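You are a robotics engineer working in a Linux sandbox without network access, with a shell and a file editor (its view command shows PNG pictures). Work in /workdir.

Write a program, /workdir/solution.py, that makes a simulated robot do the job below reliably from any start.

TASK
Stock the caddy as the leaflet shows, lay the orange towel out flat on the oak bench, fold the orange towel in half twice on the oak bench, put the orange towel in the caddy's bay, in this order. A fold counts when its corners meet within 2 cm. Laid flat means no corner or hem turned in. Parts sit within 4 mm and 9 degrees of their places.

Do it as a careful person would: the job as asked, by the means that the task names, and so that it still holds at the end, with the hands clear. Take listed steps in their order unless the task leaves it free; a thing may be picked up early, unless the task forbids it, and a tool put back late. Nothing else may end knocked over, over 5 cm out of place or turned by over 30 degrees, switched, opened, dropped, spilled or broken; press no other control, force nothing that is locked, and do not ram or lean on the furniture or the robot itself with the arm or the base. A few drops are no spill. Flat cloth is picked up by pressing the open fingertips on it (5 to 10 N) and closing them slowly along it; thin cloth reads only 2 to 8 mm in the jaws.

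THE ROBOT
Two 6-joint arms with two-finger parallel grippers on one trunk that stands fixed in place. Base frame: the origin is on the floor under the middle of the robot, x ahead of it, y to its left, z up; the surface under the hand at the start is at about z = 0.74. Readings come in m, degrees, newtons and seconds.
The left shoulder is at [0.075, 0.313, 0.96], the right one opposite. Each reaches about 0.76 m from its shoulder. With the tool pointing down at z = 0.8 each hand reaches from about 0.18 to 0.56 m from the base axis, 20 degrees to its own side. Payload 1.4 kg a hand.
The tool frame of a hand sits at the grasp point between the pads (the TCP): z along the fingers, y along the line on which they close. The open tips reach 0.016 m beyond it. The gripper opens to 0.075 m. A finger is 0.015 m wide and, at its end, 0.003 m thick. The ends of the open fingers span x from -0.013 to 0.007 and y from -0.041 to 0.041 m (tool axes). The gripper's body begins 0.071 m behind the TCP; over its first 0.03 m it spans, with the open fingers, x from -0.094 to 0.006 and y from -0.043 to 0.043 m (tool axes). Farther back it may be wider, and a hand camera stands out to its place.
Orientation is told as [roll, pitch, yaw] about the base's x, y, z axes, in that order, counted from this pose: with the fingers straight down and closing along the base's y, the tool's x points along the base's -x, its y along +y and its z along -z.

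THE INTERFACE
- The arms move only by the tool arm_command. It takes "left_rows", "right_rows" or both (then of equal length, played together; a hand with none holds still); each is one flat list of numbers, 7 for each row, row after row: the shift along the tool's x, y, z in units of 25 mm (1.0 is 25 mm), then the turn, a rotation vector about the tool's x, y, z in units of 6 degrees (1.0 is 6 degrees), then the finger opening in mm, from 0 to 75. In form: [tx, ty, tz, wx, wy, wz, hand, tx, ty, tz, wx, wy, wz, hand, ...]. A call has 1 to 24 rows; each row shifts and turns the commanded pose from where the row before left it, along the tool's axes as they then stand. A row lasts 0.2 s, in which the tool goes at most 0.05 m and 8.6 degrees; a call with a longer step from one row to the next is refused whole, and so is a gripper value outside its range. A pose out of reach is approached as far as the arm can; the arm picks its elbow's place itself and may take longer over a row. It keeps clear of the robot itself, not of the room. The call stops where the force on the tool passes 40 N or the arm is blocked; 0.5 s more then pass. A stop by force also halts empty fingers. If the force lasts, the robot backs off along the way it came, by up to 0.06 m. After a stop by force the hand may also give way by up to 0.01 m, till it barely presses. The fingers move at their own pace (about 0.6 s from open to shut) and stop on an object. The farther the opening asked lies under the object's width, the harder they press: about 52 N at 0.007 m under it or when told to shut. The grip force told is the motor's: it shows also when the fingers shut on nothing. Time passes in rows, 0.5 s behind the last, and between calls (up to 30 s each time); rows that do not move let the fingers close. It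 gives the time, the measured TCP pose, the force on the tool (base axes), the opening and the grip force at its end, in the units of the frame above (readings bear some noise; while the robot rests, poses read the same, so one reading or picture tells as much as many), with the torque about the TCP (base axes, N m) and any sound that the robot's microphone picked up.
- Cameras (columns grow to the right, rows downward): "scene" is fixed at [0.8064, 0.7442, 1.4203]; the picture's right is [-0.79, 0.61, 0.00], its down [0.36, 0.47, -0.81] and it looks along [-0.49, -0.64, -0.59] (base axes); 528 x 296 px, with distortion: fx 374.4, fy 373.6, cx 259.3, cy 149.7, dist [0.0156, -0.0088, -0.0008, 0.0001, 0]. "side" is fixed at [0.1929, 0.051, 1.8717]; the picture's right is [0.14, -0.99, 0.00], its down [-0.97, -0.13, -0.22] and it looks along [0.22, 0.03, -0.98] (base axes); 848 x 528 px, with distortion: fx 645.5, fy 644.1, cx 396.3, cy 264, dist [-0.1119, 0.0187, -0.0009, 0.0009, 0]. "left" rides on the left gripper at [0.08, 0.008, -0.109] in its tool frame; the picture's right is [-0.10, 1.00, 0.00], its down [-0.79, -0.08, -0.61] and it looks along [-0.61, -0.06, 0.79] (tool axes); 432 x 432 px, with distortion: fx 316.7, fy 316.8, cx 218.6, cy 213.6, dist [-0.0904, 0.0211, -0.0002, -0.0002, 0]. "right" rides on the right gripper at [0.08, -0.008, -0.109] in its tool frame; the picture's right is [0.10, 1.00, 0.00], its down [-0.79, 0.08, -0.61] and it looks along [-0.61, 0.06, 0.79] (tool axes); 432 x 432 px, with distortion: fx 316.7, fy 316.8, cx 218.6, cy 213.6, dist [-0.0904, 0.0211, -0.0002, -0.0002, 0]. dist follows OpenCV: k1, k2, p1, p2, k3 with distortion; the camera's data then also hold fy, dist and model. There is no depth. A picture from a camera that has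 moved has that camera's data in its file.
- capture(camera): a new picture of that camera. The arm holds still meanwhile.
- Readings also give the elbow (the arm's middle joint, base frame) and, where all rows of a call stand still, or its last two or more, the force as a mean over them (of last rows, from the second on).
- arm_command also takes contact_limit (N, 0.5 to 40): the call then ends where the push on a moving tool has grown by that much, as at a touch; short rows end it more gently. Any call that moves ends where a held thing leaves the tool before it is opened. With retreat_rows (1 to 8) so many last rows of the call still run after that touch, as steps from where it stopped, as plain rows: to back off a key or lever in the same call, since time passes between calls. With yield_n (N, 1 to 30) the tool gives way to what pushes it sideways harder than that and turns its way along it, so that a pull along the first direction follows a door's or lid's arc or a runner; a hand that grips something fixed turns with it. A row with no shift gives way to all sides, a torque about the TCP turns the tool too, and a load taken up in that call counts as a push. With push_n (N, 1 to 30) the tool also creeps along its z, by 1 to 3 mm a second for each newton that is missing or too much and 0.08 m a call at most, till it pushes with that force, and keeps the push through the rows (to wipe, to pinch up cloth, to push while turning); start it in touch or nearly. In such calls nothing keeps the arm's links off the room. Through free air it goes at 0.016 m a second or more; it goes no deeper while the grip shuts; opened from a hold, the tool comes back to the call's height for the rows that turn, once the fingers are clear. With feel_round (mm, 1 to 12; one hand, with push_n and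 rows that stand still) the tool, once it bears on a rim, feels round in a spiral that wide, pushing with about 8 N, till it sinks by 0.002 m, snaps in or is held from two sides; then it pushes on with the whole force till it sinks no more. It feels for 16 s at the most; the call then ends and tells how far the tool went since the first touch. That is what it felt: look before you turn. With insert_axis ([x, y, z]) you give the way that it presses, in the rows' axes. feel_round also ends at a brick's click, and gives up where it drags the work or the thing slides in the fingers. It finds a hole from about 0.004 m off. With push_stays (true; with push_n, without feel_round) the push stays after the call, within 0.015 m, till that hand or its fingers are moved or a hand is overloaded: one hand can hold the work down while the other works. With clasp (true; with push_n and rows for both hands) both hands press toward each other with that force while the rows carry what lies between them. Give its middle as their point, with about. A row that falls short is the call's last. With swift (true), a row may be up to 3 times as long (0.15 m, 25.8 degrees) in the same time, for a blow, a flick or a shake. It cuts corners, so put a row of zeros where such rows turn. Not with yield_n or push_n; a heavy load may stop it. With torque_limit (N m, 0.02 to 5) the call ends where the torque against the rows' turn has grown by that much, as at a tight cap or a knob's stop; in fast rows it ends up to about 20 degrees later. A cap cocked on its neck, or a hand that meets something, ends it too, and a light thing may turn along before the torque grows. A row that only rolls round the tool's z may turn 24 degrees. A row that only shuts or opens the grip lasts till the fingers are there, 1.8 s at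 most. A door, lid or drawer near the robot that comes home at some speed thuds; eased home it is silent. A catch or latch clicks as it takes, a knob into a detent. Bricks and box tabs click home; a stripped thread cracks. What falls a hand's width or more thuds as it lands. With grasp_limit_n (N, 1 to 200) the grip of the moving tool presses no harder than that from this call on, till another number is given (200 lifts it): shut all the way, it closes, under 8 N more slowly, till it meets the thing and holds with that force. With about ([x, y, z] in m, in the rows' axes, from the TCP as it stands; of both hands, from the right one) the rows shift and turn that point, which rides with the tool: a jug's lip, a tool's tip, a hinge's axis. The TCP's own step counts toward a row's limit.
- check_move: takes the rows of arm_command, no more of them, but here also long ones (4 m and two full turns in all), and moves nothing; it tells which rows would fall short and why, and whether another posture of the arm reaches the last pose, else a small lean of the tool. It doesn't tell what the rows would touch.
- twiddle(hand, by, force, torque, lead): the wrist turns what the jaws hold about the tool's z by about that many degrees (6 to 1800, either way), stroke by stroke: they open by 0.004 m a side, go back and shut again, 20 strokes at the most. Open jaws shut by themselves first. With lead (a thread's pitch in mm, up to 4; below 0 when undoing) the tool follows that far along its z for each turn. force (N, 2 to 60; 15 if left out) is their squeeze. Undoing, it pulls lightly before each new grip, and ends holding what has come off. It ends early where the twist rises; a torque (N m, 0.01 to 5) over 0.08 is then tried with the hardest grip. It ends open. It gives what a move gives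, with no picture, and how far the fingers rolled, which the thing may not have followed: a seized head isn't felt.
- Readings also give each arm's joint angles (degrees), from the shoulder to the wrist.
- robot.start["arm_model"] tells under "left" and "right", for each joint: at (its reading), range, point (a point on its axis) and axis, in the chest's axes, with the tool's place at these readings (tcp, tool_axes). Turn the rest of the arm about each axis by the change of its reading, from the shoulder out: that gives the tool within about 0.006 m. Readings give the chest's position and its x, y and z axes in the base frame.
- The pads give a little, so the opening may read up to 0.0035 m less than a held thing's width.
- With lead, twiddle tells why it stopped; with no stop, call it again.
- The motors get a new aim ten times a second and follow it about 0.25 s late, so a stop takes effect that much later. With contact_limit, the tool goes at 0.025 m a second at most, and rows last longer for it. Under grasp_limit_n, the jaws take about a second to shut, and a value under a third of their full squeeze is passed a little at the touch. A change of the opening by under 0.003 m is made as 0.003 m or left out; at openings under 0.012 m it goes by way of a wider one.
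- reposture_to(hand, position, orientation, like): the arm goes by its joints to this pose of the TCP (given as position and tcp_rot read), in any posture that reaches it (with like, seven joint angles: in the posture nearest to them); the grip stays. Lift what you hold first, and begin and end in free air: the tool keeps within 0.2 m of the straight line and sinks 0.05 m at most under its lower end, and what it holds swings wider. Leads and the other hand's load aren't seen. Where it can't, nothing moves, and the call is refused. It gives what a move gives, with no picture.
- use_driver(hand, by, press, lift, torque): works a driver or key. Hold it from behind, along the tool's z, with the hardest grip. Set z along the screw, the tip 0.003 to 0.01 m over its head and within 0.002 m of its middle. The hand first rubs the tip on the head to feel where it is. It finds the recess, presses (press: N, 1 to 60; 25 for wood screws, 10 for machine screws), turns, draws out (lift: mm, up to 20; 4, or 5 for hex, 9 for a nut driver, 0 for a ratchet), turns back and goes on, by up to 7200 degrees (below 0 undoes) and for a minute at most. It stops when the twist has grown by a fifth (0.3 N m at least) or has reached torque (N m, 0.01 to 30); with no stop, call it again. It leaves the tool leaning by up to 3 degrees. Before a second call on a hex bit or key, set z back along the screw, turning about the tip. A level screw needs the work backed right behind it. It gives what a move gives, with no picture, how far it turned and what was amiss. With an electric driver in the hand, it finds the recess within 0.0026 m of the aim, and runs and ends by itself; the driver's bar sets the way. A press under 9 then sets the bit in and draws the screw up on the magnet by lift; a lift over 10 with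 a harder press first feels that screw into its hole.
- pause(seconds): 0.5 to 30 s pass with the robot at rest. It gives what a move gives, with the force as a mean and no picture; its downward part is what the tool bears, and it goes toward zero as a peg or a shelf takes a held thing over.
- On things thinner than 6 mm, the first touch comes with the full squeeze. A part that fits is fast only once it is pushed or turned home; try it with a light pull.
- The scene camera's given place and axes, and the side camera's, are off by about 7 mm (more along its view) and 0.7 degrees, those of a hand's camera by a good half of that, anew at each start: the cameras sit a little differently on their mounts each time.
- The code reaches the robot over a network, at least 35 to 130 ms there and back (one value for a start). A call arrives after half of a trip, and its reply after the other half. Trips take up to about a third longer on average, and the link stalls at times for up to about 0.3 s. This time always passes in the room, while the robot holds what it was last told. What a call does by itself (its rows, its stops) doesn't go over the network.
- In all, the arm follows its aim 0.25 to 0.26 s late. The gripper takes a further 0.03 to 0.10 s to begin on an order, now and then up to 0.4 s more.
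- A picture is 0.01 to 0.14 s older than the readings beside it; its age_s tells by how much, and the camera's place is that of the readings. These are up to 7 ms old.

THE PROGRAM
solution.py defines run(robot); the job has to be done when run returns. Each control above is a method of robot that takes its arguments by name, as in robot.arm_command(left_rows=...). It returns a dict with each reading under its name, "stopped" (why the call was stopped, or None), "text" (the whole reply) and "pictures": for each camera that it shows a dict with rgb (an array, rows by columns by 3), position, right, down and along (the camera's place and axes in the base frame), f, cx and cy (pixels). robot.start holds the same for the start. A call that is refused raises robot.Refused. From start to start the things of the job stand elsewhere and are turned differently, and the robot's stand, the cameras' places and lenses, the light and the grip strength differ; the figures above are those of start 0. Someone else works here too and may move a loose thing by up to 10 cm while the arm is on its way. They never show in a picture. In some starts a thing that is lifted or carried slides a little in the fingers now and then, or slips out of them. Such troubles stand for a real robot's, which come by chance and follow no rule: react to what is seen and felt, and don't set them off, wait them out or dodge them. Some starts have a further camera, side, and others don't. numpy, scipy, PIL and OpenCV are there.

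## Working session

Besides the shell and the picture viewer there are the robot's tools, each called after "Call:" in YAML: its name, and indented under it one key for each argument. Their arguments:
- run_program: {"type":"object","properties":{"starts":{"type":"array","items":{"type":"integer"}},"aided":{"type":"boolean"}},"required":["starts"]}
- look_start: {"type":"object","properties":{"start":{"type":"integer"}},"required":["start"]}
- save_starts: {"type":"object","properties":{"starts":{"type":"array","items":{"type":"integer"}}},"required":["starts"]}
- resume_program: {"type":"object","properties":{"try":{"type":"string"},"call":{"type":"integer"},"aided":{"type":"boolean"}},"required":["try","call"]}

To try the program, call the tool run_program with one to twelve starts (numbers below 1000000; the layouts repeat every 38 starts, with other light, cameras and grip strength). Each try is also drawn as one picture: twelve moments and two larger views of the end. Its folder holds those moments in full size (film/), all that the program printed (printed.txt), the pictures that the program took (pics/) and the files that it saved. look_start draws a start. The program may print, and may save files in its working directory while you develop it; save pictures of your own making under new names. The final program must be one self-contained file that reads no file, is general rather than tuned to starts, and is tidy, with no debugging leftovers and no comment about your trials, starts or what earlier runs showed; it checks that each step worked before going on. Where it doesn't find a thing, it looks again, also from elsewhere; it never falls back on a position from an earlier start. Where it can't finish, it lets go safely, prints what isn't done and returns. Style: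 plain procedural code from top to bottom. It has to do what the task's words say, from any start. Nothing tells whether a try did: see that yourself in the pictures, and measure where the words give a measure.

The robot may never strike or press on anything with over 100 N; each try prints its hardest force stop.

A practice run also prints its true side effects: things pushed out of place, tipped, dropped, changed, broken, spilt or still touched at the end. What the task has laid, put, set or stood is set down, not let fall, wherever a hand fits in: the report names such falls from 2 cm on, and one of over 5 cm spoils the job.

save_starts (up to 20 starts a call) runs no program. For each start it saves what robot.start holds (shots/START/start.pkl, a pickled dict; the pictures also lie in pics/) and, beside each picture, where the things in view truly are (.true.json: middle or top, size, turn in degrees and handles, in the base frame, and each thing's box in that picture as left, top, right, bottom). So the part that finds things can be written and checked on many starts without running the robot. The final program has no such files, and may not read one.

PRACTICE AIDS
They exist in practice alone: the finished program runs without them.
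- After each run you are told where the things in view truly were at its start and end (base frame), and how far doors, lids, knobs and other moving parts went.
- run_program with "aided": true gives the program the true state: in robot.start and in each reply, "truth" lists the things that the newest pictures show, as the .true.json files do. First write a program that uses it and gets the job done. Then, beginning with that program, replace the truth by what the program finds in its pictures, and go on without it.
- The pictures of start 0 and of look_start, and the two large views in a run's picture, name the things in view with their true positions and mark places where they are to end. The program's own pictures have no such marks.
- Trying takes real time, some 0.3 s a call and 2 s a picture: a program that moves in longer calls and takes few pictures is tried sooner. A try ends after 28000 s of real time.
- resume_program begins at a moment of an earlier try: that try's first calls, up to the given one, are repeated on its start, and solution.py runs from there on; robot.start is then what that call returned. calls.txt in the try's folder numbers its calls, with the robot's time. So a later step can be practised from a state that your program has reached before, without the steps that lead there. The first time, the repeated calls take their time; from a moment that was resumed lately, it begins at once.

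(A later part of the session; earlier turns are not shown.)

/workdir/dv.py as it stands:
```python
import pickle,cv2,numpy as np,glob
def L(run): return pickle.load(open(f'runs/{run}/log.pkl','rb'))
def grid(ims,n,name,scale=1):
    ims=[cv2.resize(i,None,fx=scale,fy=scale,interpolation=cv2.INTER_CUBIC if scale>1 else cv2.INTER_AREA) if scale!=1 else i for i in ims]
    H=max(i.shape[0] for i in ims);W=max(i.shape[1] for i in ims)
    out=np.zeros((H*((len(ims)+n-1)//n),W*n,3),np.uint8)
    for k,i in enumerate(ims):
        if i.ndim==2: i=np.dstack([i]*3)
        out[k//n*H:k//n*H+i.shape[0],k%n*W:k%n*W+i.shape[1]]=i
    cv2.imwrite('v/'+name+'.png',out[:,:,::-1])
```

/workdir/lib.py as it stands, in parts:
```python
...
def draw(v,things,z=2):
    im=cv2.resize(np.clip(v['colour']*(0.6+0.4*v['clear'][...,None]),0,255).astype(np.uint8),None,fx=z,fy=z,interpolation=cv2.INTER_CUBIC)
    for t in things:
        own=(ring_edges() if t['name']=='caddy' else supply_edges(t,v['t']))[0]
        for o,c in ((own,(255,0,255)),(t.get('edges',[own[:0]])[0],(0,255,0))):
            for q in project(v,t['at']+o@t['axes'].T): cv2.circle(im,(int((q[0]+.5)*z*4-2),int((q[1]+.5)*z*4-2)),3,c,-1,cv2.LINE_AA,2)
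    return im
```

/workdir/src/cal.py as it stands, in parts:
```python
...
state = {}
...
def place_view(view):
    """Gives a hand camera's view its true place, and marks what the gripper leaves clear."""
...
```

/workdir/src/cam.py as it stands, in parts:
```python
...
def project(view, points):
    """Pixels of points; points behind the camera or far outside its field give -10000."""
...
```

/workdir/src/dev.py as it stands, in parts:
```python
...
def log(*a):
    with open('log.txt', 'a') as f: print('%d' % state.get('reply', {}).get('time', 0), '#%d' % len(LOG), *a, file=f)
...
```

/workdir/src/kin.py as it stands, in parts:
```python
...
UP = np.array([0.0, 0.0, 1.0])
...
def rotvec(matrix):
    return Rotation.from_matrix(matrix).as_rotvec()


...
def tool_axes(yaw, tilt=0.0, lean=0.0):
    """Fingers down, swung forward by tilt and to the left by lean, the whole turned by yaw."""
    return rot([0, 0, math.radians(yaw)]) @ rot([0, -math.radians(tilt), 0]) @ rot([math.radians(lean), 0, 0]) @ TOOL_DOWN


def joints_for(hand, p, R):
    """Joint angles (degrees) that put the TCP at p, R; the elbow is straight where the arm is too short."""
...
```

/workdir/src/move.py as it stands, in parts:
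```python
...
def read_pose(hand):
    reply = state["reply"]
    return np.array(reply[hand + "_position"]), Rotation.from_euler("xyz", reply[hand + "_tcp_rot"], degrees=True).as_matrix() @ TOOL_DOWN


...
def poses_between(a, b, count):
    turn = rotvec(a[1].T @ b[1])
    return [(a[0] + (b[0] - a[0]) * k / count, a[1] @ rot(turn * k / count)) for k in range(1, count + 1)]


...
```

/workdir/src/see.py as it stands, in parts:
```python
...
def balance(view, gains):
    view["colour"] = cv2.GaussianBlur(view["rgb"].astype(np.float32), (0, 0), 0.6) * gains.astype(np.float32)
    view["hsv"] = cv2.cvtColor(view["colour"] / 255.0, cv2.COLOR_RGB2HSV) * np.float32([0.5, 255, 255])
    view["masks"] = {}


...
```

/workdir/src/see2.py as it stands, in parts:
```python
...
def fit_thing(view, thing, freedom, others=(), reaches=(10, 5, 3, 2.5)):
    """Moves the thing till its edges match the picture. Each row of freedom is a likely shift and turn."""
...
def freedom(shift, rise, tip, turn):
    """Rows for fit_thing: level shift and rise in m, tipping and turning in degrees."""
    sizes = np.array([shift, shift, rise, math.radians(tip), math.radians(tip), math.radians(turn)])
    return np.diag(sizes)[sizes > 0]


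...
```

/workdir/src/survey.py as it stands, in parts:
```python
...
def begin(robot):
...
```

```bash
cd /workdir && cat src/see2.py src/kin.py | cut -c1-260
```

```text
}
HEIGHTS = {"yellow": 0.108, "white": 0.086, "red": 0.128, "blue": 0.128, "pink": 0.108, "purple": 0.084, "green": 0.056}
SEE_THROUGH_BELOW = {"blue": 0.036, "purple": 0.031, "green": 0.038}
# The caddy's rings: middle and mid radius in the caddy's own frame.
RINGS = {"blue": (-0.08903, 0.13433, 0.02159), "red": (-0.02562, 0.13414, 0.02349), "white": (0.03659, 0.1340, 0.01863),
         "yellow": (0.09148, 0.13382, 0.01566), "green": (-0.06487, 0.07756, 0.02861), "purple": (0.00948, 0.07754, 0.01694),
         "pink": (0.06745, 0.07747, 0.01372)}
RING_WIDTH = 0.0047
CADDY_TOP, CADDY_FLOOR, TRAY_FLOOR = 0.768, 0.746, 0.744
CADDY_HALF, BAY_MIDDLE, BAY_HALF = np.array([0.12, 0.164]), np.array([0.0, -0.058, 0.0]), np.array([0.117, 0.1025])


def profile_of(name):
    rows = [(0, 0, None)] + PROFILES[name]
    return np.array([r[0] for r in rows]) / 1000.0, np.array([r[1] for r in rows]) / 1000.0, [r[2] for r in rows]


def radius_at(name, height):
    z, r, _ = profile_of(name)
    return np.interp(height, z[1:-1] + 1e-7 * np.arange(len(z) - 2), r[1:-1], left=0.0, right=0.0)


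def hidden_by(thing, points, eye):
    """Which of the points a supply hides from the eye."""
    a, b = (points - thing["at"]) @ thing["axes"], (eye - thing["at"]) @ thing["axes"]
    toward = (b - a) / np.linalg.norm(b - a, axis=1, keepdims=True)
    nearest = ((np.array([0, 0, 0.06]) - a) * toward).sum(1)
    steps = np.maximum(nearest[:, None] + np.linspace(-0.07, 0.07, 48), 0.002)
    way = a[:, None] + toward[:, None] * steps[..., None]
    return (np.hypot(way[..., 0], way[..., 1]) < radius_at(thing["name"], way[..., 2]) - 0.0004).any(1)


def supply_edges(thing, eye):
    """Edges of a supply as seen from the eye: points, tangents and inward ways in its own frame, and colours."""
    z, r, colours = profile_of(thing["name"])
    eye_own = (eye - thing["at"]) @ thing["axes"]
    away, facing = math.hypot(eye_own[0], eye_own[1]) + 1e-9, math.atan2(eye_own[1], eye_own[0])
    rise, spread = np.diff(z), np.diff(r)
    parts = []

    def add(height, radius, angle, band, along_band, sign):
        out = np.column_stack([np.cos(facing + angle), np.sin(facing + angle), 0 * angle])
        slope = (out * spread[band] + UP * rise[band]) / math.hypot(spread[band], rise[band])
        round_way = np.cross(UP, out)
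        parts.append((out * np.reshape(radius, (-1, 1)) + UP * np.reshape(height, (-1, 1)), slope if along_band else round_way,
                      -out if along_band else sign * slope, np.full(len(angle), colours[band + 1])))

    def front(band, angle):
        return rise[band] * (away * np.cos(angle) - r[band]) - spread[band] * (eye_own[2] - z[band]) > 0

    for band in range(len(rise)):
        if colours[band + 1] and rise[band] > 0.003:
            c = (r[band] + spread[band] * (eye_own[2] - z[band]) / rise[band]) / away
            if abs(c) < 0.95:
                share = np.arange(0.002, rise[band] - 0.001, 0.003) / rise[band]
                for side in (-1, 1):
                    add(z[band] + share * rise[band], r[band] + share * spread[band], 0 * share + side * math.acos(c), band, True, 0)
    for node in range(1, len(z) - 1):
        angle = np.linspace(-math.pi, math.pi, max(6, int(2 * math.pi * r[node] / 0.003)), endpoint=False)
        below, above = front(node - 1, angle), front(node, angle)
        convex = spread[node - 1] * rise[node] > spread[node] * rise[node - 1]
        for band, sign, seen, other_seen, other in ((node - 1, -1, below, above, node), (node, 1, above, below, node - 1)):
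            if colours[band + 1]:
                differs = colours[band + 1] != colours[other + 1] and (colours[band + 1] not in ("white", "black") or not colours[other + 1])
                chosen = angle[seen & ((~other_seen & convex) | (other_seen & differs))]
                if len(chosen):
                    add(0 * chosen + z[node], 0 * chosen + r[node], chosen, band, False, sign)
    edges = [np.concatenate(column) for column in zip(*parts)]
    shown = ~hidden_by(thing, thing["at"] + edges[0] @ thing["axes"].T, eye)
    return [column[shown] for column in edges]


def ring_edges():
    parts = []
    for colour, (x, y, radius) in RINGS.items():
        angle = np.linspace(0, 2 * math.pi, 24, endpoint=False)
        out = np.column_stack([np.cos(angle), np.sin(angle), 0 * angle])
        for side in (-1, 1):
            parts.append((np.array([x, y, 0]) + out * (radius + side * RING_WIDTH / 2), np.cross(UP, out), -side * out, np.full(24, colour)))
    return [np.concatenate(column) for column in zip(*parts)]


def measure_edges(view, thing, reach, others=()):
    """Looks for the thing's edges within reach pixels of where they should be.
    Gives the points found (own frame), for each the plane through the camera in which it was seen, and the share found."""
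    own, tangent, inward, colours = ring_edges() if thing["name"] == "caddy" else supply_edges(thing, view["t"])
    points = thing["at"] + own @ thing["axes"].T
    pixels = project(view, points)
    shown = (sample(view["clear"], pixels) > 0.99) & (points[:, 2] >= thing.get("sunk to", 0.0))
    for other in others:
        if other["name"] != thing["name"] and other["name"] in PROFILES and shown.any():
            shown[shown] = ~hidden_by(other, points[shown], view["t"])
    if shown.sum() < 4:
        return own[:0], own[:0], 0.0
    own, points, pixels, colours = own[shown], points[shown], pixels[shown], colours[shown]
    along = project(view, points + 1e-4 * tangent[shown] @ thing["axes"].T) - pixels
    along /= np.linalg.norm(along, axis=1, keepdims=True) + 1e-12
    normal = along[:, ::-1] * [1, -1]
    normal *= np.where(((project(view, points + 1e-4 * inward[shown] @ thing["axes"].T) - pixels) * normal).sum(1) > 0, -1, 1)[:, None]
    steps = np.arange(-reach - 2.5, reach + 2.51, 0.5)
    lines = pixels[:, None] + normal[:, None] * steps[:, None]
    inside = np.zeros(lines.shape[:2], np.float32)
    for colour in set(colours):
        inside[colours == colour] = sample(colour_mask(view, colour), lines[colours == colour])
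    drop = ndimage.correlate1d(inside, np.array([1, 1, 1, 1, 0, -1, -1, -1, -1]) / 4.0, axis=1, mode="nearest")[:, 5:-5]
    best = np.argmax(drop - 0.25 * np.abs(steps[5:-5]) / reach, axis=1)
    found = drop[np.arange(len(best)), best] > 0.55
    nearby = steps[5:-5][best][:, None] + np.arange(-2.0, 2.01, 0.5)
    across = sample(view["colour"], pixels[:, None] + normal[:, None] * nearby[..., None])
    found &= np.linalg.norm(across[:, 0] - across[:, -1], axis=1) > 16
    change = (np.diff(across, axis=1) ** 2).sum(2) + 1e-6
    offset = (change * (nearby[:, 1:] - 0.25)).sum(1) / change.sum(1)
    spot = pixels + normal * offset[:, None]
    found &= sample(view["clear"], spot) > 0.99
    if not found.any():
        return own[:0], own[:0], 0.0
    planes = np.cross(rays(view, (spot - along)[found]), rays(view, (spot + along)[found])) @ view["R"]
    counted = found | (own[:, 2] >= SEE_THROUGH_BELOW.get(thing["name"], -1.0))
    return own[found], planes / np.linalg.norm(planes, axis=1, keepdims=True), float((found & (np.abs(offset) < 1.6))[counted].mean())


def edge_errors(view, thing, own, planes):
    """Errors in pixels, and how they change as the thing shifts and turns about its foot."""
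    arm = own @ thing["axes"].T
    sight = thing["at"] + arm - view["t"]
    slope = planes @ view["R"].T * (view["K"][0, 0] / np.linalg.norm(sight, axis=1))[:, None]
    return (slope * sight).sum(1), np.hstack([slope, np.cross(arm, slope)])


def fit_thing(view, thing, freedom, others=(), reaches=(10, 5, 3, 2.5)):
    """Moves the thing till its edges match the picture. Each row of freedom is a likely shift and turn."""
    thing, moved = dict(thing), np.zeros(len(freedom))
    for reach in reaches:
        own, planes, _ = measure_edges(view, thing, reach, others)
        if len(own) < 8:
            return None
        for _ in range(4):
            errors, slopes = edge_errors(view, thing, own, planes)
            weights = 1.0 / (1.0 + (errors / (0.3 * reach)) ** 2)
            J = slopes @ freedom.T
            step = -np.linalg.solve(J.T @ (J * weights[:, None]) + np.eye(len(freedom)), J.T @ (weights * errors) + moved)
            moved += step
            change = step @ freedom
            thing["at"], thing["axes"] = thing["at"] + change[:3], rot(change[3:]) @ thing["axes"]
    own, planes, thing["match"] = measure_edges(view, thing, 2.5, others)
    good = np.abs(edge_errors(view, thing, own, planes)[0]) < 1.6
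    thing["edges"] = own[good], planes[good]
    thing["whole"] = good.sum() / len(ring_edges()[0] if thing["name"] == "caddy" else supply_edges(thing, view["t"])[0])
    return thing if good.sum() >= 8 else None


def freedom(shift, rise, tip, turn):
    """Rows for fit_thing: level shift and rise in m, tipping and turning in degrees."""
    sizes = np.array([shift, shift, rise, math.radians(tip), math.radians(tip), math.radians(turn)])
    return np.diag(sizes)[sizes > 0]


def blobs(view, colour, least):
    count, labels, stats, middles = cv2.connectedComponentsWithStats((colour_mask(view, colour) * view["clear"] > 0.5).astype(np.uint8))
    order = sorted(range(1, count), key=lambda k: -stats[k, 4])
    return [(middles[k], labels == k) for k in order[:5] if stats[k, 4] >= least]


def fill_of(view, thing):
    """Share of the supply's coloured skin, turned to the camera, that shows its colour."""
    z, r, colours = profile_of(thing["name"])
    eye = (view["t"] - thing["at"]) @ thing["axes"]
    angle = math.atan2(eye[1], eye[0]) + np.array([-0.7, -0.25, 0.25, 0.7])
    out = np.column_stack([np.cos(angle), np.sin(angle), 0 * angle])
    hits = []
    for band in range(1, len(z) - 1):
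        length = math.hypot(z[band + 1] - z[band], r[band + 1] - r[band])
        if colours[band + 1] and length > 0.004 and z[band + 1] > SEE_THROUGH_BELOW.get(thing["name"], 0.0) + 0.002:
            share = (np.arange(0.002, length - 0.001, 0.004) / length)[:, None, None]
            own = (out * (r[band] + share * (r[band + 1] - r[band])) + UP * (z[band] + share * (z[band + 1] - z[band]))).reshape(-1, 3)
            points = thing["at"] + own @ thing["axes"].T
            pixels = project(view, points)
            shown = (sample(view["clear"], pixels) > 0.99) & ~hidden_by(thing, points, view["t"]) & (points[:, 2] >= thing.get("sunk to", 0.0))
            hits.append(sample(colour_mask(view, colours[band + 1]), pixels)[shown])
    hits = np.concatenate(hits)
    return float(hits.mean()) if len(hits) >= 8 else 0.0


def find_standing(view, name, level, others=(), slack=1.0):
    """The supply, standing on the level, wherever the picture shows it; slack is the view's tilt error in degrees."""
    colour = "teal" if name == "white" else name
    z, r, colours = profile_of(name)
    heights = np.array([h for h in np.arange(0.012, z[-1] + 0.003, 0.008) if colours[min(np.searchsorted(z, h), len(z) - 1)] == colour])
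    guesses = []
    for middle, _ in blobs(view, colour, 12):
        for height in heights:
            spot = on_level(view, middle, level + height)[0]
            for back in (0.0, 0.7 * r.max()):
                foot = spot + back * unit((spot - view["t"]) * [1, 1, 0])
                guess = {"name": name, "at": np.array([foot[0], foot[1], level]), "axes": np.eye(3)}
                if np.linalg.norm(foot - view["t"]) < 0.7:
                    guesses.append((fill_of(view, guess), len(guesses), guess))
    best = None
    for fill, _, guess in sorted(guesses, reverse=True)[:3]:
        thing = fit_thing(view, guess, freedom(0.03, 0.002 * slack, slack, 0), others) if fill > 0.3 else None
        if thing and thing["match"] > 0.45 and thing["whole"] > (0.25 if name in SEE_THROUGH_BELOW else 0.35) and fill_of(view, thing) > 0.6:
            if best is None or thing["whole"] > best["whole"]:
                best = thing
    return best


def find_caddy(view, others=(), slack=1.0):
    """The caddy, from the rings that the picture shows."""
    seen = []
    for colour, (x, y, radius) in RINGS.items():
        for _, mask in blobs(view, colour, 25):
            spots = on_level(view, np.argwhere(mask)[::2, ::-1], CADDY_TOP)[:, :2]
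            circle = np.linalg.lstsq(np.column_stack([2 * spots, np.ones(len(spots))]), (spots ** 2).sum(1), rcond=None)[0]
            radii = np.linalg.norm(spots - circle[:2], axis=1)
            if abs(radii.mean() / radius - 1) < 0.25 and radii.std() < 0.2 * radius:
                seen.append((complex(x, y), complex(*circle[:2])))
    best, most = None, 2
    for a, b in seen:
        for c, d in seen:
            if abs(c - a) > 0.01 and abs(abs((d - b) / (c - a)) - 1) < 0.2:
                agree = np.array([(e, f) for e, f in seen if abs(b + (e - a) * (d - b) / (c - a) - f) < 0.012])
                if len(agree) > most:
                    best, most = agree, len(agree)
    if best is None:
        return None
    middle = best.mean(0)
    turn = np.angle(((best[:, 1] - middle[1]) * np.conj(best[:, 0] - middle[0])).sum())
    at = middle[1] - middle[0] * np.exp(1j * turn)
    guess = {"name": "caddy", "at": np.array([at.real, at.imag, CADDY_TOP]), "axes": rot(UP * turn)}
    caddy = fit_thing(view, guess, freedom(0.03, 0.004 * slack, slack, 10), others, (8, 5, 3, 2.5, 2))
    return caddy if caddy and caddy["match"] > 0.4 and len(caddy["edges"][0]) >= 50 else None
import functools
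import math
import numpy as np
import cv2
from scipy.spatial.transform import Rotation
from scipy import ndimage

# ---------------------------------------------------------------- geometry of the robot

BENCH_Z = 0.74
UP = np.array([0.0, 0.0, 1.0])
TOOL_DOWN = np.diag([-1.0, 1.0, -1.0])
ARM_BASE = {"left": np.array([0.06, 0.3, 0.96]), "right": np.array([0.06, -0.3, 0.96])}
OTHER = {"left": "right", "right": "left"}
SHOULDER_OUT, UPPER_ARM, FOREARM, FOREARM_BEND = 0.02, 0.264, 0.2523, 13.76
WRIST_LINK, WRIST_TO_TCP = 0.0736, np.array([0.044, 0.0, 0.1667])
JOINT_LOW = np.array([-140.0, -80.0, 30.0, -82.0, 10.0, -110.0])
JOINT_HIGH = np.array([140.0, 110.0, 165.0, 82.0, 170.0, 110.0])


def unit(v):
    v = np.asarray(v, float)
    return v / (np.linalg.norm(v) + 1e-12)


def cross(a, b):
    return np.array([a[1] * b[2] - a[2] * b[1], a[2] * b[0] - a[0] * b[2], a[0] * b[1] - a[1] * b[0]])


def rot(vector):
    return cv2.Rodrigues(np.asarray(vector, float))[0]


def rotvec(matrix):
    return Rotation.from_matrix(matrix).as_rotvec()


def wrap(degrees):
    return (degrees + 180.0) % 360.0 - 180.0


def heading(degrees):
    return np.array([math.cos(math.radians(degrees)), math.sin(math.radians(degrees)), 0.0])


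def bearing(v):
    return math.degrees(math.atan2(v[1], v[0]))


def tool_axes(yaw, tilt=0.0, lean=0.0):
    """Fingers down, swung forward by tilt and to the left by lean, the whole turned by yaw."""
    return rot([0, 0, math.radians(yaw)]) @ rot([0, -math.radians(tilt), 0]) @ rot([math.radians(lean), 0, 0]) @ TOOL_DOWN


def joints_for(hand, p, R):
    """Joint angles (degrees) that put the TCP at p, R; the elbow is straight where the arm is too short."""
    wrist = p - R @ WRIST_TO_TCP - ARM_BASE[hand]
    swing = bearing(wrist)
    out, side = heading(swing), heading(swing + 90)
    z = R[:, 2]
    pitch = math.degrees(math.atan2(z @ out, z[2])) % 360.0
    link = math.sin(math.radians(pitch)) * out + math.cos(math.radians(pitch)) * UP
    hinge = cross(link, side)
    roll = math.degrees(math.atan2(R[:, 1] @ hinge, -R[:, 0] @ hinge))
    end = wrist - WRIST_LINK * link - SHOULDER_OUT * out
    d = math.hypot(end @ out, end[2])
    bend = math.acos(min(1.0, max(-1.0, (d * d - UPPER_ARM ** 2 - FOREARM ** 2) / (2 * UPPER_ARM * FOREARM))))
    shoulder = math.degrees(math.atan2(end @ out, end[2])
                            - math.atan2(FOREARM * math.sin(bend), UPPER_ARM + FOREARM * math.cos(bend)))
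    elbow = math.degrees(bend) + FOREARM_BEND
    return np.array([swing, shoulder, elbow, wrap(pitch - shoulder - elbow),
                     90.0 + math.degrees(math.asin(np.clip(z @ side, -1, 1))), roll])


def joint_margin(q):
    """Degrees that the tightest joint has left; below zero the pose is out of reach."""
    return float(min((q - JOINT_LOW).min(), (JOINT_HIGH - q).min()))


def pose_for(hand, q):
    """TCP position and axes at these joint angles."""
    out, side = heading(q[0]), heading(q[0] + 90)

    def direction(angle):
        return math.sin(math.radians(angle)) * out + math.cos(math.radians(angle)) * UP

    link = direction(q[1] + q[2] + q[3])
    wrist = (ARM_BASE[hand] + SHOULDER_OUT * out + UPPER_ARM * direction(q[1])
             + FOREARM * direction(q[1] + q[2] - FOREARM_BEND) + WRIST_LINK * link)
    hinge = cross(link, side)
    z = math.cos(math.radians(q[4] - 90)) * link + math.sin(math.radians(q[4] - 90)) * side
    across = cross(hinge, z)
    c, s = math.cos(math.radians(q[5])), math.sin(math.radians(q[5]))
    x, y = -c * hinge + s * across, s * hinge + c * across
    R = np.column_stack([x, y, z])
    return wrist + R @ WRIST_TO_TCP, R
```

```bash
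cd /workdir && cat >> dv.py <<'EOF'
def pic(e): return cv2.imdecode(e['png'],1)
EOF
python -c "
from dv import *
D=L('010_start0')['log']
grid([pic(D[k-1]) for k in (36,37,38,39,41,42,54,55,56,57,73,74)],4,'a',0.9)
" && cat prof.py
```

```text
    "yellow": [(0, 10, "yellow"), (4, 11.3, "yellow"), (63, 12, "yellow"), (77, 11.6, None), (102.2, 16.2, "black"), (108, 9.7, "black"), (108, 0, "black")],
    "white": [(0, 14.5, None), (34.2, 14.9, None), (62.2, 15, "teal"), (64, 15.8, None), (86, 15.9, "white"), (86, 0, "white")],
    "red": [(0, 19, "red"), (25.7, 20.5, "red"), (40.9, 24.4, "red"), (56.8, 24.9, "red"), (73.5, 20.4, "red"), (82.7, 13, "red"), (89.6, 5.5, "red"), (128, 2, "black"), (128, 0, "black")],
    "blue": [(0, 16, "blue"), (3, 17.5, "blue"), (34.7, 17.8, "blue"), (70.8, 17.8, None), (83.9, 17.7, "blue"), (93.9, 11.6, "blue"), (96.8, 10.4, "blue"), (128, 10.2, "white"), (128, 0, "white")],
    "pink": [(0, 7.5, "pink"), (4, 9, "pink"), (29.9, 10.1, "pink"), (59.6, 10.5, "pink"), (65.7, 7, "pink"), (65.7, 0, "pink")],
    "purple": [(0, 12, "purple"), (3, 13, "purple"), (29.9, 13.4, "purple"), (49.8, 13.5, None), (52.6, 13.4, "purple"), (58.4, 8.5, "purple"), (69.4, 7.9, "purple"), (84, 3.4, "purple"), (84, 0, "purple")],
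    "green": [(0, 23, "green"), (3, 24.3, "green"), (39, 25, "green"), (39.5, 25.8, "green"), (56, 25.8, "green"), (56, 0, "green")],
```

View /workdir/v/a.png

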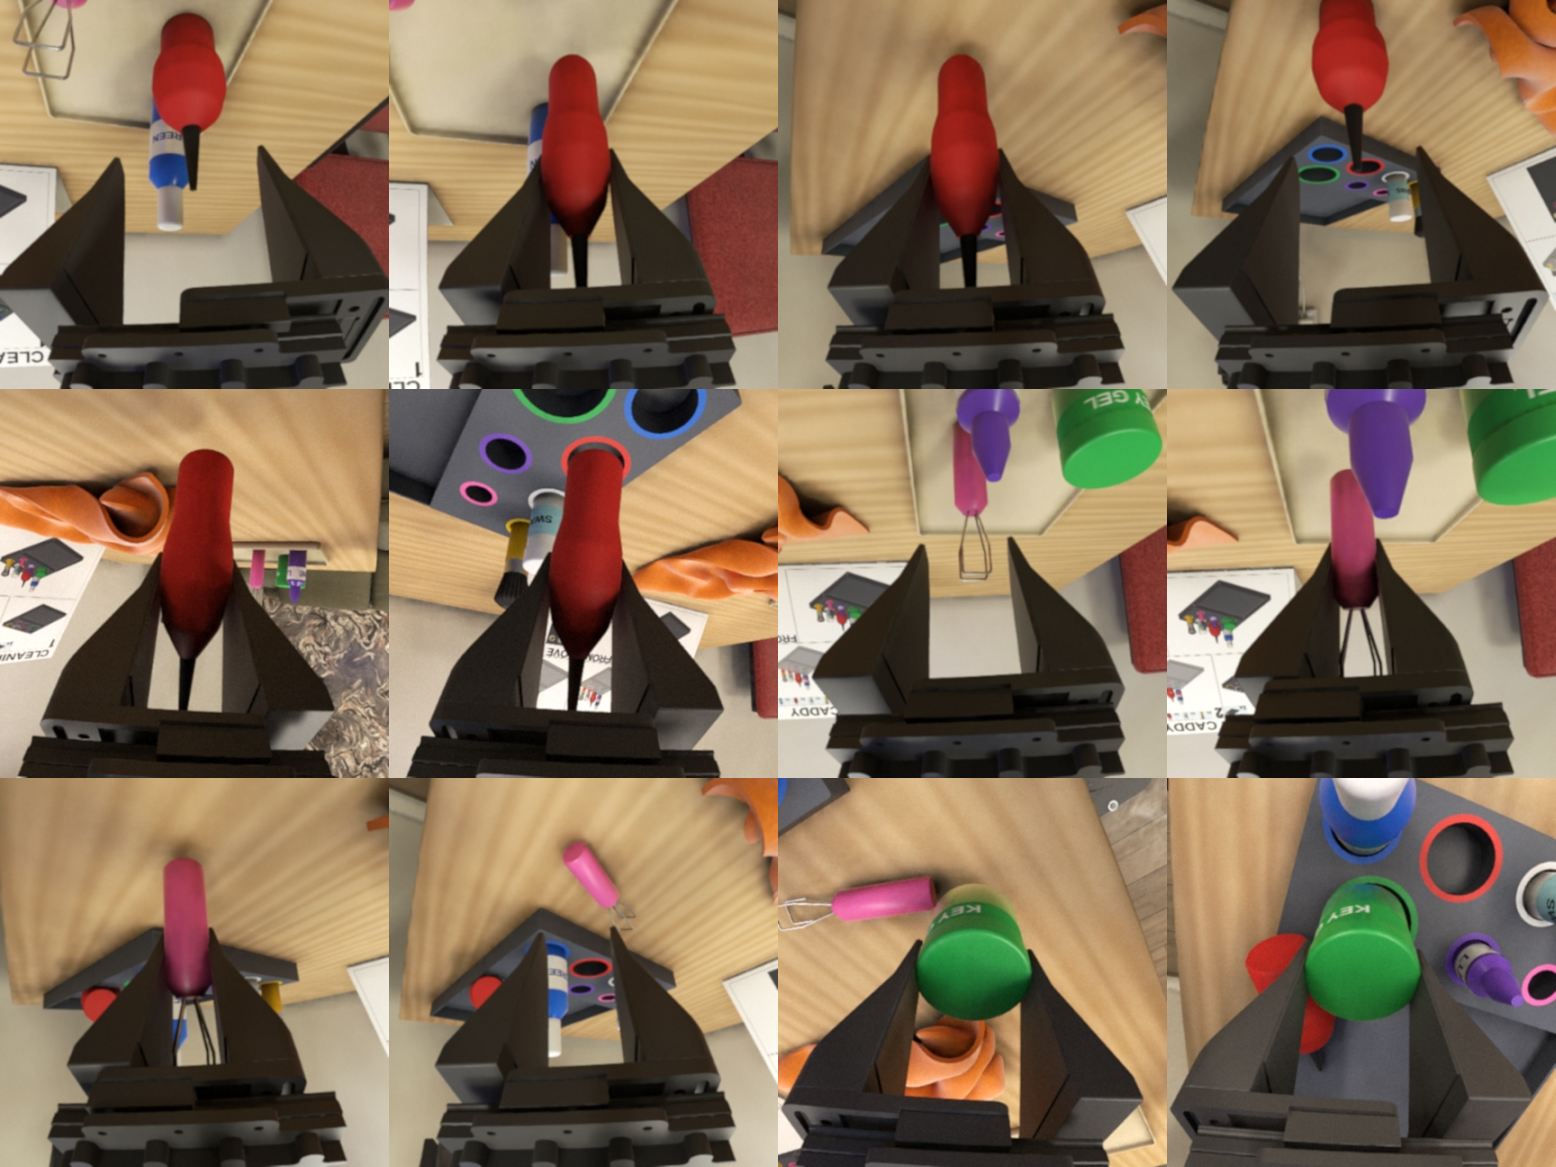

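```bash
cd /workdir && cat mk.sh
cat > exp_rep.py <<'EOF'


def run(robot):
    begin(robot)
    hand = 'right'
    data = []
    def go(points, R, tag):
        rows = []
        p0, R0 = cmd[0]
        for p in points:
            rows.append([*((p - p0) @ R0 / 0.025), 0, 0, 0, 75]); p0 = p
        rows.append([0] * 6 + [75])
        state['reply'] = robot.arm_command(right_rows=[float(x) for r in rows for x in r])
        cmd[0] = (p0, R0)
        p, Rr = read_pose(hand)
        e = joints_for(hand, p, Rr) - joints_for(hand, *cmd[0])
        data.append((tag, cmd[0], (p, Rr)))
        log(tag, np.round((p - p0) * 1000, 1), np.round(e, 2), np.round(state['reply']['right_contact_force'], 1))
    cmd = [read_pose(hand)]
    for P, yaw, tilt in (((0.36, -0.2, 0.9), 20, 0), ((0.5, -0.25, 0.9), 10, 10), ((0.62, -0.3, 0.92), 0, 50)):
        P, R = np.array(P), tool_axes(yaw, tilt)
        rows = []
        a = cmd[0]
        for b in poses_between(cmd[0], (P + 0.03 * UP, R), 10):
            rows.append([*((b[0] - a[0]) @ a[1] / 0.025), *(np.degrees(rotvec(a[1].T @ b[1])) / 6), 75]); a = b
        state['reply'] = robot.arm_command(right_rows=[float(x) for r in rows for x in r])
        cmd[0] = a
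        log('pose', P, np.round(joints_for(hand, P, R)))
        def line(a, b, n): return [a + (b - a) * k / n for k in range(1, n + 1)]
        off = np.zeros(3)
        for d in ([0, 0], [0, 0], [0, 0], [2, 0], [1, 0], [-1, 0], [0, 2], [0, 1], [0, -1], [-2, -2]):
            off += np.array([*d, 0]) / 1000
            top = P + off + [0, 0.008, 0.025]
            go(line(cmd[0][0], top, 3) + [top] + line(top, P + off, 6), R, 'cyc%s' % d)
        for k in range(4):
            go(line(cmd[0][0], cmd[0][0] - 0.004 * UP, 2), R, 'down')
        for k in range(8):
            go([cmd[0][0] + [0.0015, 0, 0]], R, 'x+')
        for k in range(6):
            go([cmd[0][0] + [0, 0.0015, 0]], R, 'y+')
        for k in range(6):
            go([cmd[0][0] - [0.0015, 0, 0]], R, 'x-')
        state['reply'] = robot.pause(seconds=5)
        log('pause', np.round((read_pose(hand)[0] - cmd[0][0]) * 1000, 1))
    pickle.dump(data, open('data.pkl', 'wb'))
EOF
sh mk.sh exp_rep.py
```

```text
cat src/kin.py src/cam.py src/see.py prof.py src/see2.py src/cal.py src/bench.py src/move.py src/survey.py src/stock.py $(ls src/towel.py 2>/dev/null) ${1:-exp.py} src/dev.py > solution.py; python -m py_compile solution.py
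```

Call:
run_program:
  starts: [0,1]
  aided: true

```text
start 0: the program ran to its end; ended at 188 s after 108 calls; force stops 0; side effects: none; picture: runs/011_start0/film.png
truly, at the start (base frame, m): grey cleaning caddy middle [0.407, -0.29, 0.754], turned -10.0 degrees; blue screen spray middle [0.515, 0.417, 0.808], turned -93.0 degrees; red air blower middle [0.44, 0.419, 0.808], turned -93.0 degrees; white swab tube middle [0.446, 0.347, 0.787], turned -93.0 degrees; yellow key brush middle [0.605, 0.29, 0.794], turned 172.0 degrees; green gel tub middle [0.345, 0.425, 0.772], turned -93.0 degrees; purple lube bottle middle [0.318, 0.354, 0.786], turned -93.0 degrees; pink keycap puller middle [0.381, 0.351, 0.798], turned -93.0 degrees; orange towel middle [0.464, 0.112, 0.758], its own corners [[0.428, 0.151, 0.743], [0.353, 0.051, 0.75], [0.599, 0.05, 0.743], [0.55, 0.24, 0.744]], 38% lying open; oak bench top [0.607, 0.03, 0.74], turned -90.0 degrees; caddy's bay top [0.396, -0.347, 0.746], turned -10.0 degrees; beige supplies tray middle [0.418, 0.387, 0.746], turned -93.0 degrees
truly, at the end (base frame, m): grey cleaning caddy middle [0.407, -0.29, 0.754], turned -10.0 degrees; blue screen spray middle [0.515, 0.417, 0.808], turned -93.0 degrees; red air blower middle [0.44, 0.419, 0.808], turned -93.0 degrees; white swab tube middle [0.446, 0.347, 0.787], turned -93.0 degrees; yellow key brush middle [0.605, 0.29, 0.794], turned 172.0 degrees; green gel tub middle [0.345, 0.425, 0.772], turned -93.0 degrees; purple lube bottle middle [0.318, 0.354, 0.786], turned -93.0 degrees; pink keycap puller middle [0.381, 0.351, 0.798], turned -93.0 degrees; orange towel middle [0.464, 0.112, 0.758], its own corners [[0.428, 0.151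, 0.743], [0.353, 0.051, 0.75], [0.599, 0.05, 0.743], [0.55, 0.24, 0.744]], 38% lying open; oak bench top [0.607, 0.03, 0.74], turned -90.0 degrees; caddy's bay top [0.396, -0.347, 0.746], turned -10.0 degrees; beige supplies tray middle [0.418, 0.387, 0.746], turned -93.0 degrees; light tiles lead middle [0.442, -0.637, 1.012]; caddy leaflet middle [0.763, 0.069, 0.873], turned -91.0 degrees

start 1: the program ran to its end; ended at 178 s after 108 calls; force stops 0; side effects: none; picture: runs/011_start1/film.png
truly, at the start (base frame, m): grey cleaning caddy middle [0.46, -0.345, 0.754], turned -93.0 degrees; blue screen spray middle [0.426, 0.383, 0.808], turned -83.0 degrees; red air blower middle [0.351, 0.372, 0.808], turned -83.0 degrees; white swab tube middle [0.37, 0.302, 0.787], turned -83.0 degrees; yellow key brush middle [0.633, 0.315, 0.794], turned 119.0 degrees; green gel tub middle [0.257, 0.36, 0.772], turned -83.0 degrees; purple lube bottle middle [0.243, 0.286, 0.786], turned -83.0 degrees; pink keycap puller middle [0.305, 0.294, 0.798], turned -83.0 degrees; orange towel middle [0.35, 0.088, 0.758], its own corners [[0.304, 0.114, 0.743], [0.292, -0.018, 0.748], [0.483, 0.074, 0.743], [0.372, 0.226, 0.744]], 38% lying open; oak bench top [0.557, 0.03, 0.74], turned -90.0 degrees; caddy's bay top [0.401, -0.342, 0.746], turned -93.0 degrees; beige supplies tray middle [0.336, 0.336, 0.746], turned -83.0 degrees; caddy leaflet middle [0.679, 0.039, 0.873], turned -85.0 degrees
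truly, at the end (base frame, m): grey cleaning caddy middle [0.46, -0.345, 0.754], turned -93.0 degrees; blue screen spray middle [0.426, 0.383, 0.808], turned -83.0 degrees; red air blower middle [0.351, 0.372, 0.808], turned -83.0 degrees; white swab tube middle [0.37, 0.302, 0.787], turned -83.0 degrees; yellow key brush middle [0.633, 0.315, 0.794], turned 119.0 degrees; green gel tub middle [0.257, 0.36, 0.772], turned -83.0 degrees; purple lube bottle middle [0.243, 0.286, 0.786], turned -83.0 degrees; pink keycap puller middle [0.305, 0.294, 0.798], turned -83.0 degrees; orange towel middle [0.35, 0.088, 0.758], its own corners [[0.304, 0.114, 0.743], [0.292, -0.018, 0.748], [0.483, 0.074, 0.743], [0.372, 0.226, 0.744]], 38% lying open; oak bench top [0.557, 0.03, 0.74], turned -90.0 degrees; caddy's bay top [0.401, -0.342, 0.746], turned -93.0 degrees; beige supplies tray middle [0.336, 0.336, 0.746], turned -83.0 degrees; caddy leaflet middle [0.679, 0.039, 0.873], turned -85.0 degrees; light tiles plug middle [0.45, -0.623, 1.0], turned -180.0 degrees; light tiles lead middle [0.392, -0.637, 1.012]
```

```bash
cd /workdir && cut -d' ' -f3- runs/011_start0/log.txt | tr -s ' ' | sed -n 1,72p
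```

```text
pose [ 0.36 -0.2 0.9 ] [19. 21. 97. 61. 90. -1.]
cyc[0, 0] [0.2 1.7 3.6] [ 0.29 -0.6 -0.11 0.11 -0.09 0.29] [-0.8 0.7 0.1]
cyc[0, 0] [-0.3 1.5 3.2] [ 0.28 -0.6 -0. 0.1 -0.09 0.28] [1. 0.7 0.4]
cyc[0, 0] [0.9 1.2 2.5] [ 0.17 -0.53 0.03 -0.2 -0.09 0.17] [0. 0.5 1.8]
cyc[2, 0] [0.8 0.4 3.1] [ 0.06 -0.54 -0.07 0.01 -0.09 0.06] [0.6 1.1 1.1]
cyc[1, 0] [-0.9 0.5 2. ] [ 0.16 -0.82 0.57 -0.35 -0.09 0.16] [-1. 1.2 0.6]
cyc[-1, 0] [-1.5 -1.4 0.4] [-0.1 -0.6 0.71 -0.31 -0.09 -0. ] [0.1 0.5 0.5]
cyc[0, 2] [-1.6 -1.5 1.1] [-0.1 -0.76 0.76 -0.29 -0.09 -0.1 ] [-1.1 1. 0.7]
cyc[0, 1] [-1.6 -2.1 1. ] [-0.19 -0.8 0.83 -0.33 -0.09 -0.19] [-0.2 0. 0.5]
cyc[0, -1] [-1.4 -1.9 0.1] [-0.18 -0.79 1.01 -0.62 -0.09 -0.08] [0.4 1.3 0.4]
cyc[-2, -2] [-2. -2.7 -1.6] [-0.27 -0.4 0.95 -0.45 -0.1 -0.17] [1.5 1.7 1.3]
down [-1.6 -2.5 -0.9] [-0.27 -0.62 1.04 -0.62 -0.09 -0.17] [0.7 0.8 1.5]
down [-1.8 -2.3 0.8] [-0.23 -0.84 0.93 -0.39 -0.09 -0.13] [0.3 0. 0.9]
down [-1. -2.1 2.3] [-0.24 -1.04 0.81 -0.37 -0.08 -0.14] [-0.2 0.4 0.5]
down [-1.7 -2.7 1.5] [-0.3 -1.16 1.18 -0.61 -0.08 -0.2 ] [-0.8 -0.4 0.9]
x+ [-3.7 -2.7 -1.5] [-0.19 -0.89 1.6 -0.82 -0.1 -0.09] [-2. -1.2 0. ]
x+ [-4.6 -3. -2.2] [-0.19 -0.85 1.76 -0.81 -0.1 -0.09] [-2.4 0. -0.5]
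x+ [-3.7 -2.9 -2.7] [-0.22 -0.73 1.69 -0.96 -0.1 -0.12] [-3.2 -0.2 -0.2]
x+ [-3.9 -3.4 -2.7] [-0.29 -0.89 1.91 -1.12 -0.1 -0.19] [-1. 0.5 0.5]
x+ [-3.4 -2.7 -2.7] [-0.21 -0.84 1.82 -1.18 -0.09 -0.11] [-2.7 -0.3 -0.6]
x+ [-3.3 -2.7 -1.9] [-0.21 -1.07 1.92 -1.26 -0.09 -0.11] [-2.4 -1.2 -0.9]
x+ [-2.8 -2.3 -1.8] [-0.18 -0.95 1.74 -1.19 -0.09 -0.08] [-2.2 -1.2 -0.9]
x+ [-3.3 -3.1 -2.1] [-0.27 -0.99 1.89 -1.2 -0.09 -0.17] [-0.9 -1.1 0.6]
y+ [-2.8 -4. -2.3] [-0.42 -1.03 1.97 -1.35 -0.08 -0.42] [-2.7 -1.5 0.3]
y+ [-2.2 -4.1 -2.2] [-0.44 -0.93 1.81 -1.28 -0.09 -0.54] [-1.5 -0.5 0.4]
y+ [-2.1 -5.1 -2.2] [-0.59 -0.98 1.88 -1.3 -0.09 -0.69] [-2.5 -1.1 0.4]
y+ [-1.8 -4.5 -2.2] [-0.52 -0.97 1.86 -1.39 -0.09 -0.62] [-2.8 -1.5 -0.1]
y+ [-1.8 -5.9 -2.2] [-0.72 -1.07 2. -1.43 -0.09 -0.82] [-1.7 -0.9 -0.4]
y+ [-1.3 -5.5 -2.3] [-0.68 -0.94 1.84 -1.4 -0.09 -0.78] [-2.3 -0.9 0.3]
x- [ 0.2 -5.5 -2.3] [-0.76 -0.65 1.4 -1.26 -0.09 -0.86] [-0.4 0.6 0.4]
x- [ 1.3 -5. -2.2] [-0.74 -0.4 1.02 -1.12 -0.09 -0.84] [ 2.2 0.4 -0.1]
x- [ 1.3 -4.9 -3.1] [-0.73 -0.06 0.79 -0.93 -0.1 -0.83] [1.5 0. 0.1]
x- [-0.8 -5.3 -5.4] [-0.68 0.22 1.05 -0.87 -0.11 -0.78] [1.7 0.4 1.2]
x- [-1.6 -4.6 -5.9] [-0.53 0.33 1.05 -0.78 -0.11 -0.63] [ 0.1 -0.9 -0.2]
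x- [-0.1 -4.4 -5.7] [-0.58 0.53 0.69 -0.72 -0.11 -0.68] [ 3. -0.2 0. ]
pause [-0.3 -4.3 -5.6]
pose [ 0.5 -0.25 0.9 ] [ 7. 41. 66. 63. 91. -3.]
cyc[0, 0] [-0.7 -2.6 3.6] [-0.26 -1.26 1.29 -0.84 -0.1 -0.25] [ 0.9 -0.3 1.4]
cyc[0, 0] [-1.6 -2.8 1.6] [-0.27 -1.24 1.72 -1.08 -0.12 -0.26] [-0.3 -0.3 1.4]
cyc[0, 0] [-2.6 -2.6 0.6] [-0.26 -1.25 1.95 -1.11 -0.03 -0.25] [ 0.2 -0.1 -0.1]
cyc[2, 0] [-1.8 -2.1 0.3] [-0.21 -1.26 2.05 -1.39 -0.03 -0.2 ] [-0.1 0.5 0.9]
cyc[1, 0] [-1.8 -0.8 2.5] [-0.05 -1.38 1.75 -1.08 -0.05 -0.04] [1. 0.3 1.5]
cyc[-1, 0] [-3. -3.1 -1.8] [-0.31 -1.22 2.47 -1.55 -0.03 -0.31] [1.6 0.7 0.7]
cyc[0, 2] [-2.4 -2.1 -1.1] [-0.2 -1.28 2.41 -1.63 -0.04 -0.19] [ 0.8 -0.4 0.6]
cyc[0, 1] [-3.7 -2.1 -3.7] [-0.18 -1.34 3.11 -2.07 -0.05 -0.17] [ 0.3 -0.1 1. ]
cyc[0, -1] [-3.8 -0.8 -2.3] [-0.01 -1.25 2.62 -1.58 -0.09 -0.01] [1.4 1.2 0.3]
cyc[-2, -2] [-4.9 -3.3 -8. ] [-0.3 -0.88 3.31 -2.13 -0.07 -0.3 ] [2.5 0.2 1.4]
down [-6.1 -3.3 -9.4] [-0.28 -1. 3.83 -2.43 -0.08 -0.28] [2.8 0.7 0.8]
down [-5.1 -3.1 -6.2] [-0.28 -1.13 3.31 -2.09 -0.06 -0.27] [1.2 0.9 1.2]
down [-4.4 -2.9 -4. ] [-0.27 -1.2 2.94 -1.84 -0.05 -0.26] [ 2. -0.2 0.2]
down [-3.3 -2.8 -2.2] [-0.28 -1.29 2.68 -1.79 -0.03 -0.27] [-1. 0.6 1.2]
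x+ [-4.8 -2.9 -2.2] [-0.27 -1.68 3.34 -2.06 -0.03 -0.26] [-1.3 -0.1 0.2]
x+ [-6.1 -3.1 -3.6] [-0.27 -1.76 3.81 -2.25 -0.04 -0.26] [-3.4 -0.6 -0.1]
x+ [-4.4 -2.8 -4. ] [-0.22 -1.55 3.56 -2.41 -0.14 -0.21] [-4. -0.6 -0.1]
x+ [-4. -2.7 -3.3] [-0.22 -1.71 3.67 -2.57 -0.12 -0.21] [-3.6 0.5 0. ]
x+ [-3.6 -2.4 -3.1] [-0.19 -1.63 3.49 -2.47 -0.13 -0.18] [-5.4 -0.4 -1.9]
x+ [-3.6 -2.5 -2.6] [-0.2 -1.66 3.45 -2.39 -0.13 -0.19] [-3.2 -0.2 -0.5]
x+ [-3.1 -2.1 -2.9] [-0.16 -1.53 3.3 -2.37 -0.13 -0.15] [-3.9 -0.1 -0.8]
x+ [-3.2 -2.2 -2.9] [-0.17 -1.69 3.58 -2.6 -0.13 -0.16] [-3.5 0.6 -0.5]
y+ [-3. -3.4 -3.1] [-0.32 -1.67 3.59 -2.63 -0.1 -0.31] [-3. -0.1 -0.4]
y+ [-3.1 -4.4 -2.7] [-0.43 -1.63 3.43 -2.41 -0.07 -0.52] [-4.4 -0.2 0.1]
y+ [-2.2 -5. -2.1] [-0.52 -1.55 3.15 -2.31 -0.03 -0.7 ] [-3.7 -0.8 -0.4]
y+ [-2.3 -6. -2.1] [-0.63 -1.61 3.26 -2.35 -0.01 -0.81] [-2.3 -0.2 -0.9]
y+ [-2. -6.4 -2.3] [-0.72 -1.42 2.98 -2.16 0.1 -0.9 ] [-2.8 -0.5 -0.3]
y+ [-2.4 -5.9 -2.4] [-0.65 -1.52 3.17 -2.25 0.08 -0.83] [-1.8 -0.9 -0.1]
x- [-1.4 -5.8 -2.7] [-0.65 -1.1 2.52 -1.92 0.08 -0.83] [4.6 0.5 1.6]
x- [-3.2 -5.6 -6.5] [-0.63 -0.75 2.78 -1.92 0.14 -0.81] [2.1 0.3 0.3]
x- [-4.1 -4.9 -9.3] [-0.52 -0.4 2.83 -1.92 0.1 -0.71] [ 3. -0.3 -0.6]
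x- [ -3.6 -5.1 -10. ] [-0.55 -0.13 2.51 -1.78 0.1 -0.75] [ 3.5 -0.1 -0.2]
x- [ -4. -4.9 -10.7] [-0.52 -0.07 2.58 -1.8 0.09 -0.72] [4.5 0.8 0.2]
x- [ -3.4 -5.1 -10.6] [-0.55 0.2 2.1 -1.49 0.09 -0.75] [3.8 0.3 1. ]
pause [ -3.5 -5.1 -10.4]
```

```bash
cd /workdir && cat src/cam.py src/see.py | head -90; cat > t13.py <<'EOF'
exec(open('lib.py').read())
import sys
run=sys.argv[1]; ks=[int(k) for k in sys.argv[2:]]
D=L(run); S=D['state']; state.update(S)
ims=[]
for k in ks:
    e=D['log'][k-1]; v=dict(e,rgb=pic(e)); balance(v,S['gains'][e['hand']]); state['unknowns']=e['unknowns']; place_view(v)
    h=e['held']; p,R=v['tool']
    t=dict(h,at=p+R@h['at'],axes=R@h['axes'])
    f=fit_thing(v,t,freedom(0.001,0.001,0.5,0),(),(4,3,2.5))
    print(k,t['name'],f['match'],f['whole'])
    im=draw(v,[f],3); c=project(v,p).astype(int)*3
    ims.append(im[max(0,c[1]-520):c[1]+240,c[0]-190:c[0]+190])
grid(ims,len(ims),'a')
EOF
OMP_NUM_THREADS=1 python t13.py 010_start0 55 56 73 61
```

```text
# ---------------------------------------------------------------- cameras
# A view is a dict: rgb, K, dist, and the camera's place t and axes R (columns right, down, along).

def view_of(picture):
    R = np.column_stack([picture["right"], picture["down"], picture["along"]])
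    K = np.array([[picture["f"], 0, picture["cx"]], [0, picture.get("fy", picture["f"]), picture["cy"]], [0, 0, 1.0]])
    return {"rgb": np.ascontiguousarray(picture["rgb"]), "K": K, "dist": np.array(picture.get("dist", np.zeros(5)), float),
            "t": np.array(picture["position"], float), "R": rot(rotvec(R))}


def project(view, points):
    """Pixels of points; points behind the camera or far outside its field give -10000."""
    c = (np.asarray(points, float) - view["t"]) @ view["R"]
    depth = np.maximum(c[..., 2], 1e-6)
    x, y = c[..., 0] / depth, c[..., 1] / depth
    r2 = np.minimum(x * x + y * y, 100.0)
    k1, k2, p1, p2, k3 = view["dist"]
    gain = 1 + r2 * (k1 + r2 * (k2 + r2 * k3))
    K = view["K"]
    u = K[0, 0] * (x * gain + 2 * p1 * x * y + p2 * (r2 + 2 * x * x)) + K[0, 2]
    v = K[1, 1] * (y * gain + p1 * (r2 + 2 * y * y) + 2 * p2 * x * y) + K[1, 2]
    return np.where(((c[..., 2] > 0.01) & (r2 < 2.0))[..., None], np.stack([u, v], -1), -10000.0)


def rays(view, pixels):
    flat = cv2.undistortPoints(np.asarray(pixels, np.float64).reshape(-1, 1, 2), view["K"], view["dist"]).reshape(-1, 2)
    d = np.column_stack([flat, np.ones(len(flat))]) @ view["R"].T
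    return d / np.linalg.norm(d, axis=1, keepdims=True)


def on_level(view, pixels, z):
    """Where the pixels' rays meet the level z."""
    d = rays(view, pixels)
    return view["t"] + d * ((z - view["t"][2]) / np.minimum(d[:, 2], -1e-3))[:, None]


def sample(image, pixels):
    pixels = np.asarray(pixels, np.float32)
    flat = pixels.reshape(-1, pixels.shape[-2], 2) if pixels.ndim > 2 else pixels.reshape(-1, 1, 2)
    values = cv2.remap(image, flat[..., 0], flat[..., 1], cv2.INTER_LINEAR, borderMode=cv2.BORDER_CONSTANT, borderValue=0)
    return values.reshape(pixels.shape[:-1] + image.shape[2:])


# ---------------------------------------------------------------- colours
# Pictures are balanced so that oak has one standard tint. Ranges: hue (OpenCV), saturation, value.

OAK_TINT = np.array([1.0, 0.79, 0.56])
COLOURS = {"blue": (100, 121, 90, 255, 35, 255), "red": (178.5, 7, 135, 255, 35, 255),
           "yellow": (17, 33, 170, 255, 60, 255), "green": (40, 85, 90, 255, 30, 255),
           "purple": (123, 152, 75, 255, 30, 255), "pink": (156, 178.5, 85, 255, 55, 255),
           "teal": (50, 104, 14, 88, 55, 255), "white": (0, 180, 0, 54, 125, 255),
           "black": (0, 180, 0, 255, 0, 66), "orange": (7, 15, 168, 255, 45, 255),
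           "oak": (12, 19, 95, 150, 90, 255), "beige": (13, 23, 58, 93, 70, 255), "paper": (0, 180, 0, 57, 100, 255)}


def oak_gains(pictures):
    """Channel gains that give the oak in these pictures the standard tint."""
    pixels = np.concatenate([p[:int(0.4 * len(p)):3, ::3].reshape(-1, 3) for p in pictures])
    hue, saturation, value = cv2.cvtColor(pixels[None], cv2.COLOR_RGB2HSV)[0].T
    oak = pixels[(hue >= 11) & (hue <= 22) & (saturation > 80) & (saturation < 165) & (value > 100) & (value < 250)].astype(float)
    if len(oak) < 200:
        return np.ones(3)
    return OAK_TINT / np.median(oak / oak[:, :1], axis=0)


def balance(view, gains):
    view["colour"] = cv2.GaussianBlur(view["rgb"].astype(np.float32), (0, 0), 0.6) * gains.astype(np.float32)
    view["hsv"] = cv2.cvtColor(view["colour"] / 255.0, cv2.COLOR_RGB2HSV) * np.float32([0.5, 255, 255])
    view["masks"] = {}


def colour_mask(view, colour):
    if colour not in view["masks"]:
        h0, h1, s0, s1, v0, v1 = COLOURS[colour]
        hue, saturation, value = np.moveaxis(view["hsv"], -1, 0)
        tinted = (hue >= h0) & (hue <= h1) if h0 < h1 else (hue >= h0) | (hue <= h1)
        mask = tinted & (saturation >= s0) & (saturation <= s1) & (value >= v0) & (np.minimum(value, 255) <= v1)
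        view["masks"][colour] = mask.astype(np.float32)
    return view["masks"][colour]


# ---------------------------------------------------------------- shapes of the things
# Each supply is a turned shape: rows of height, radius (mm) and the colour of the band that ends there.

PROFILES = {
55 pink 0.5 0.2909090909090909
56 pink 0.59375 0.36363636363636365
73 green 0.6981132075471698 0.3592233009708738
61 purple 0.5 0.22784810126582278
```

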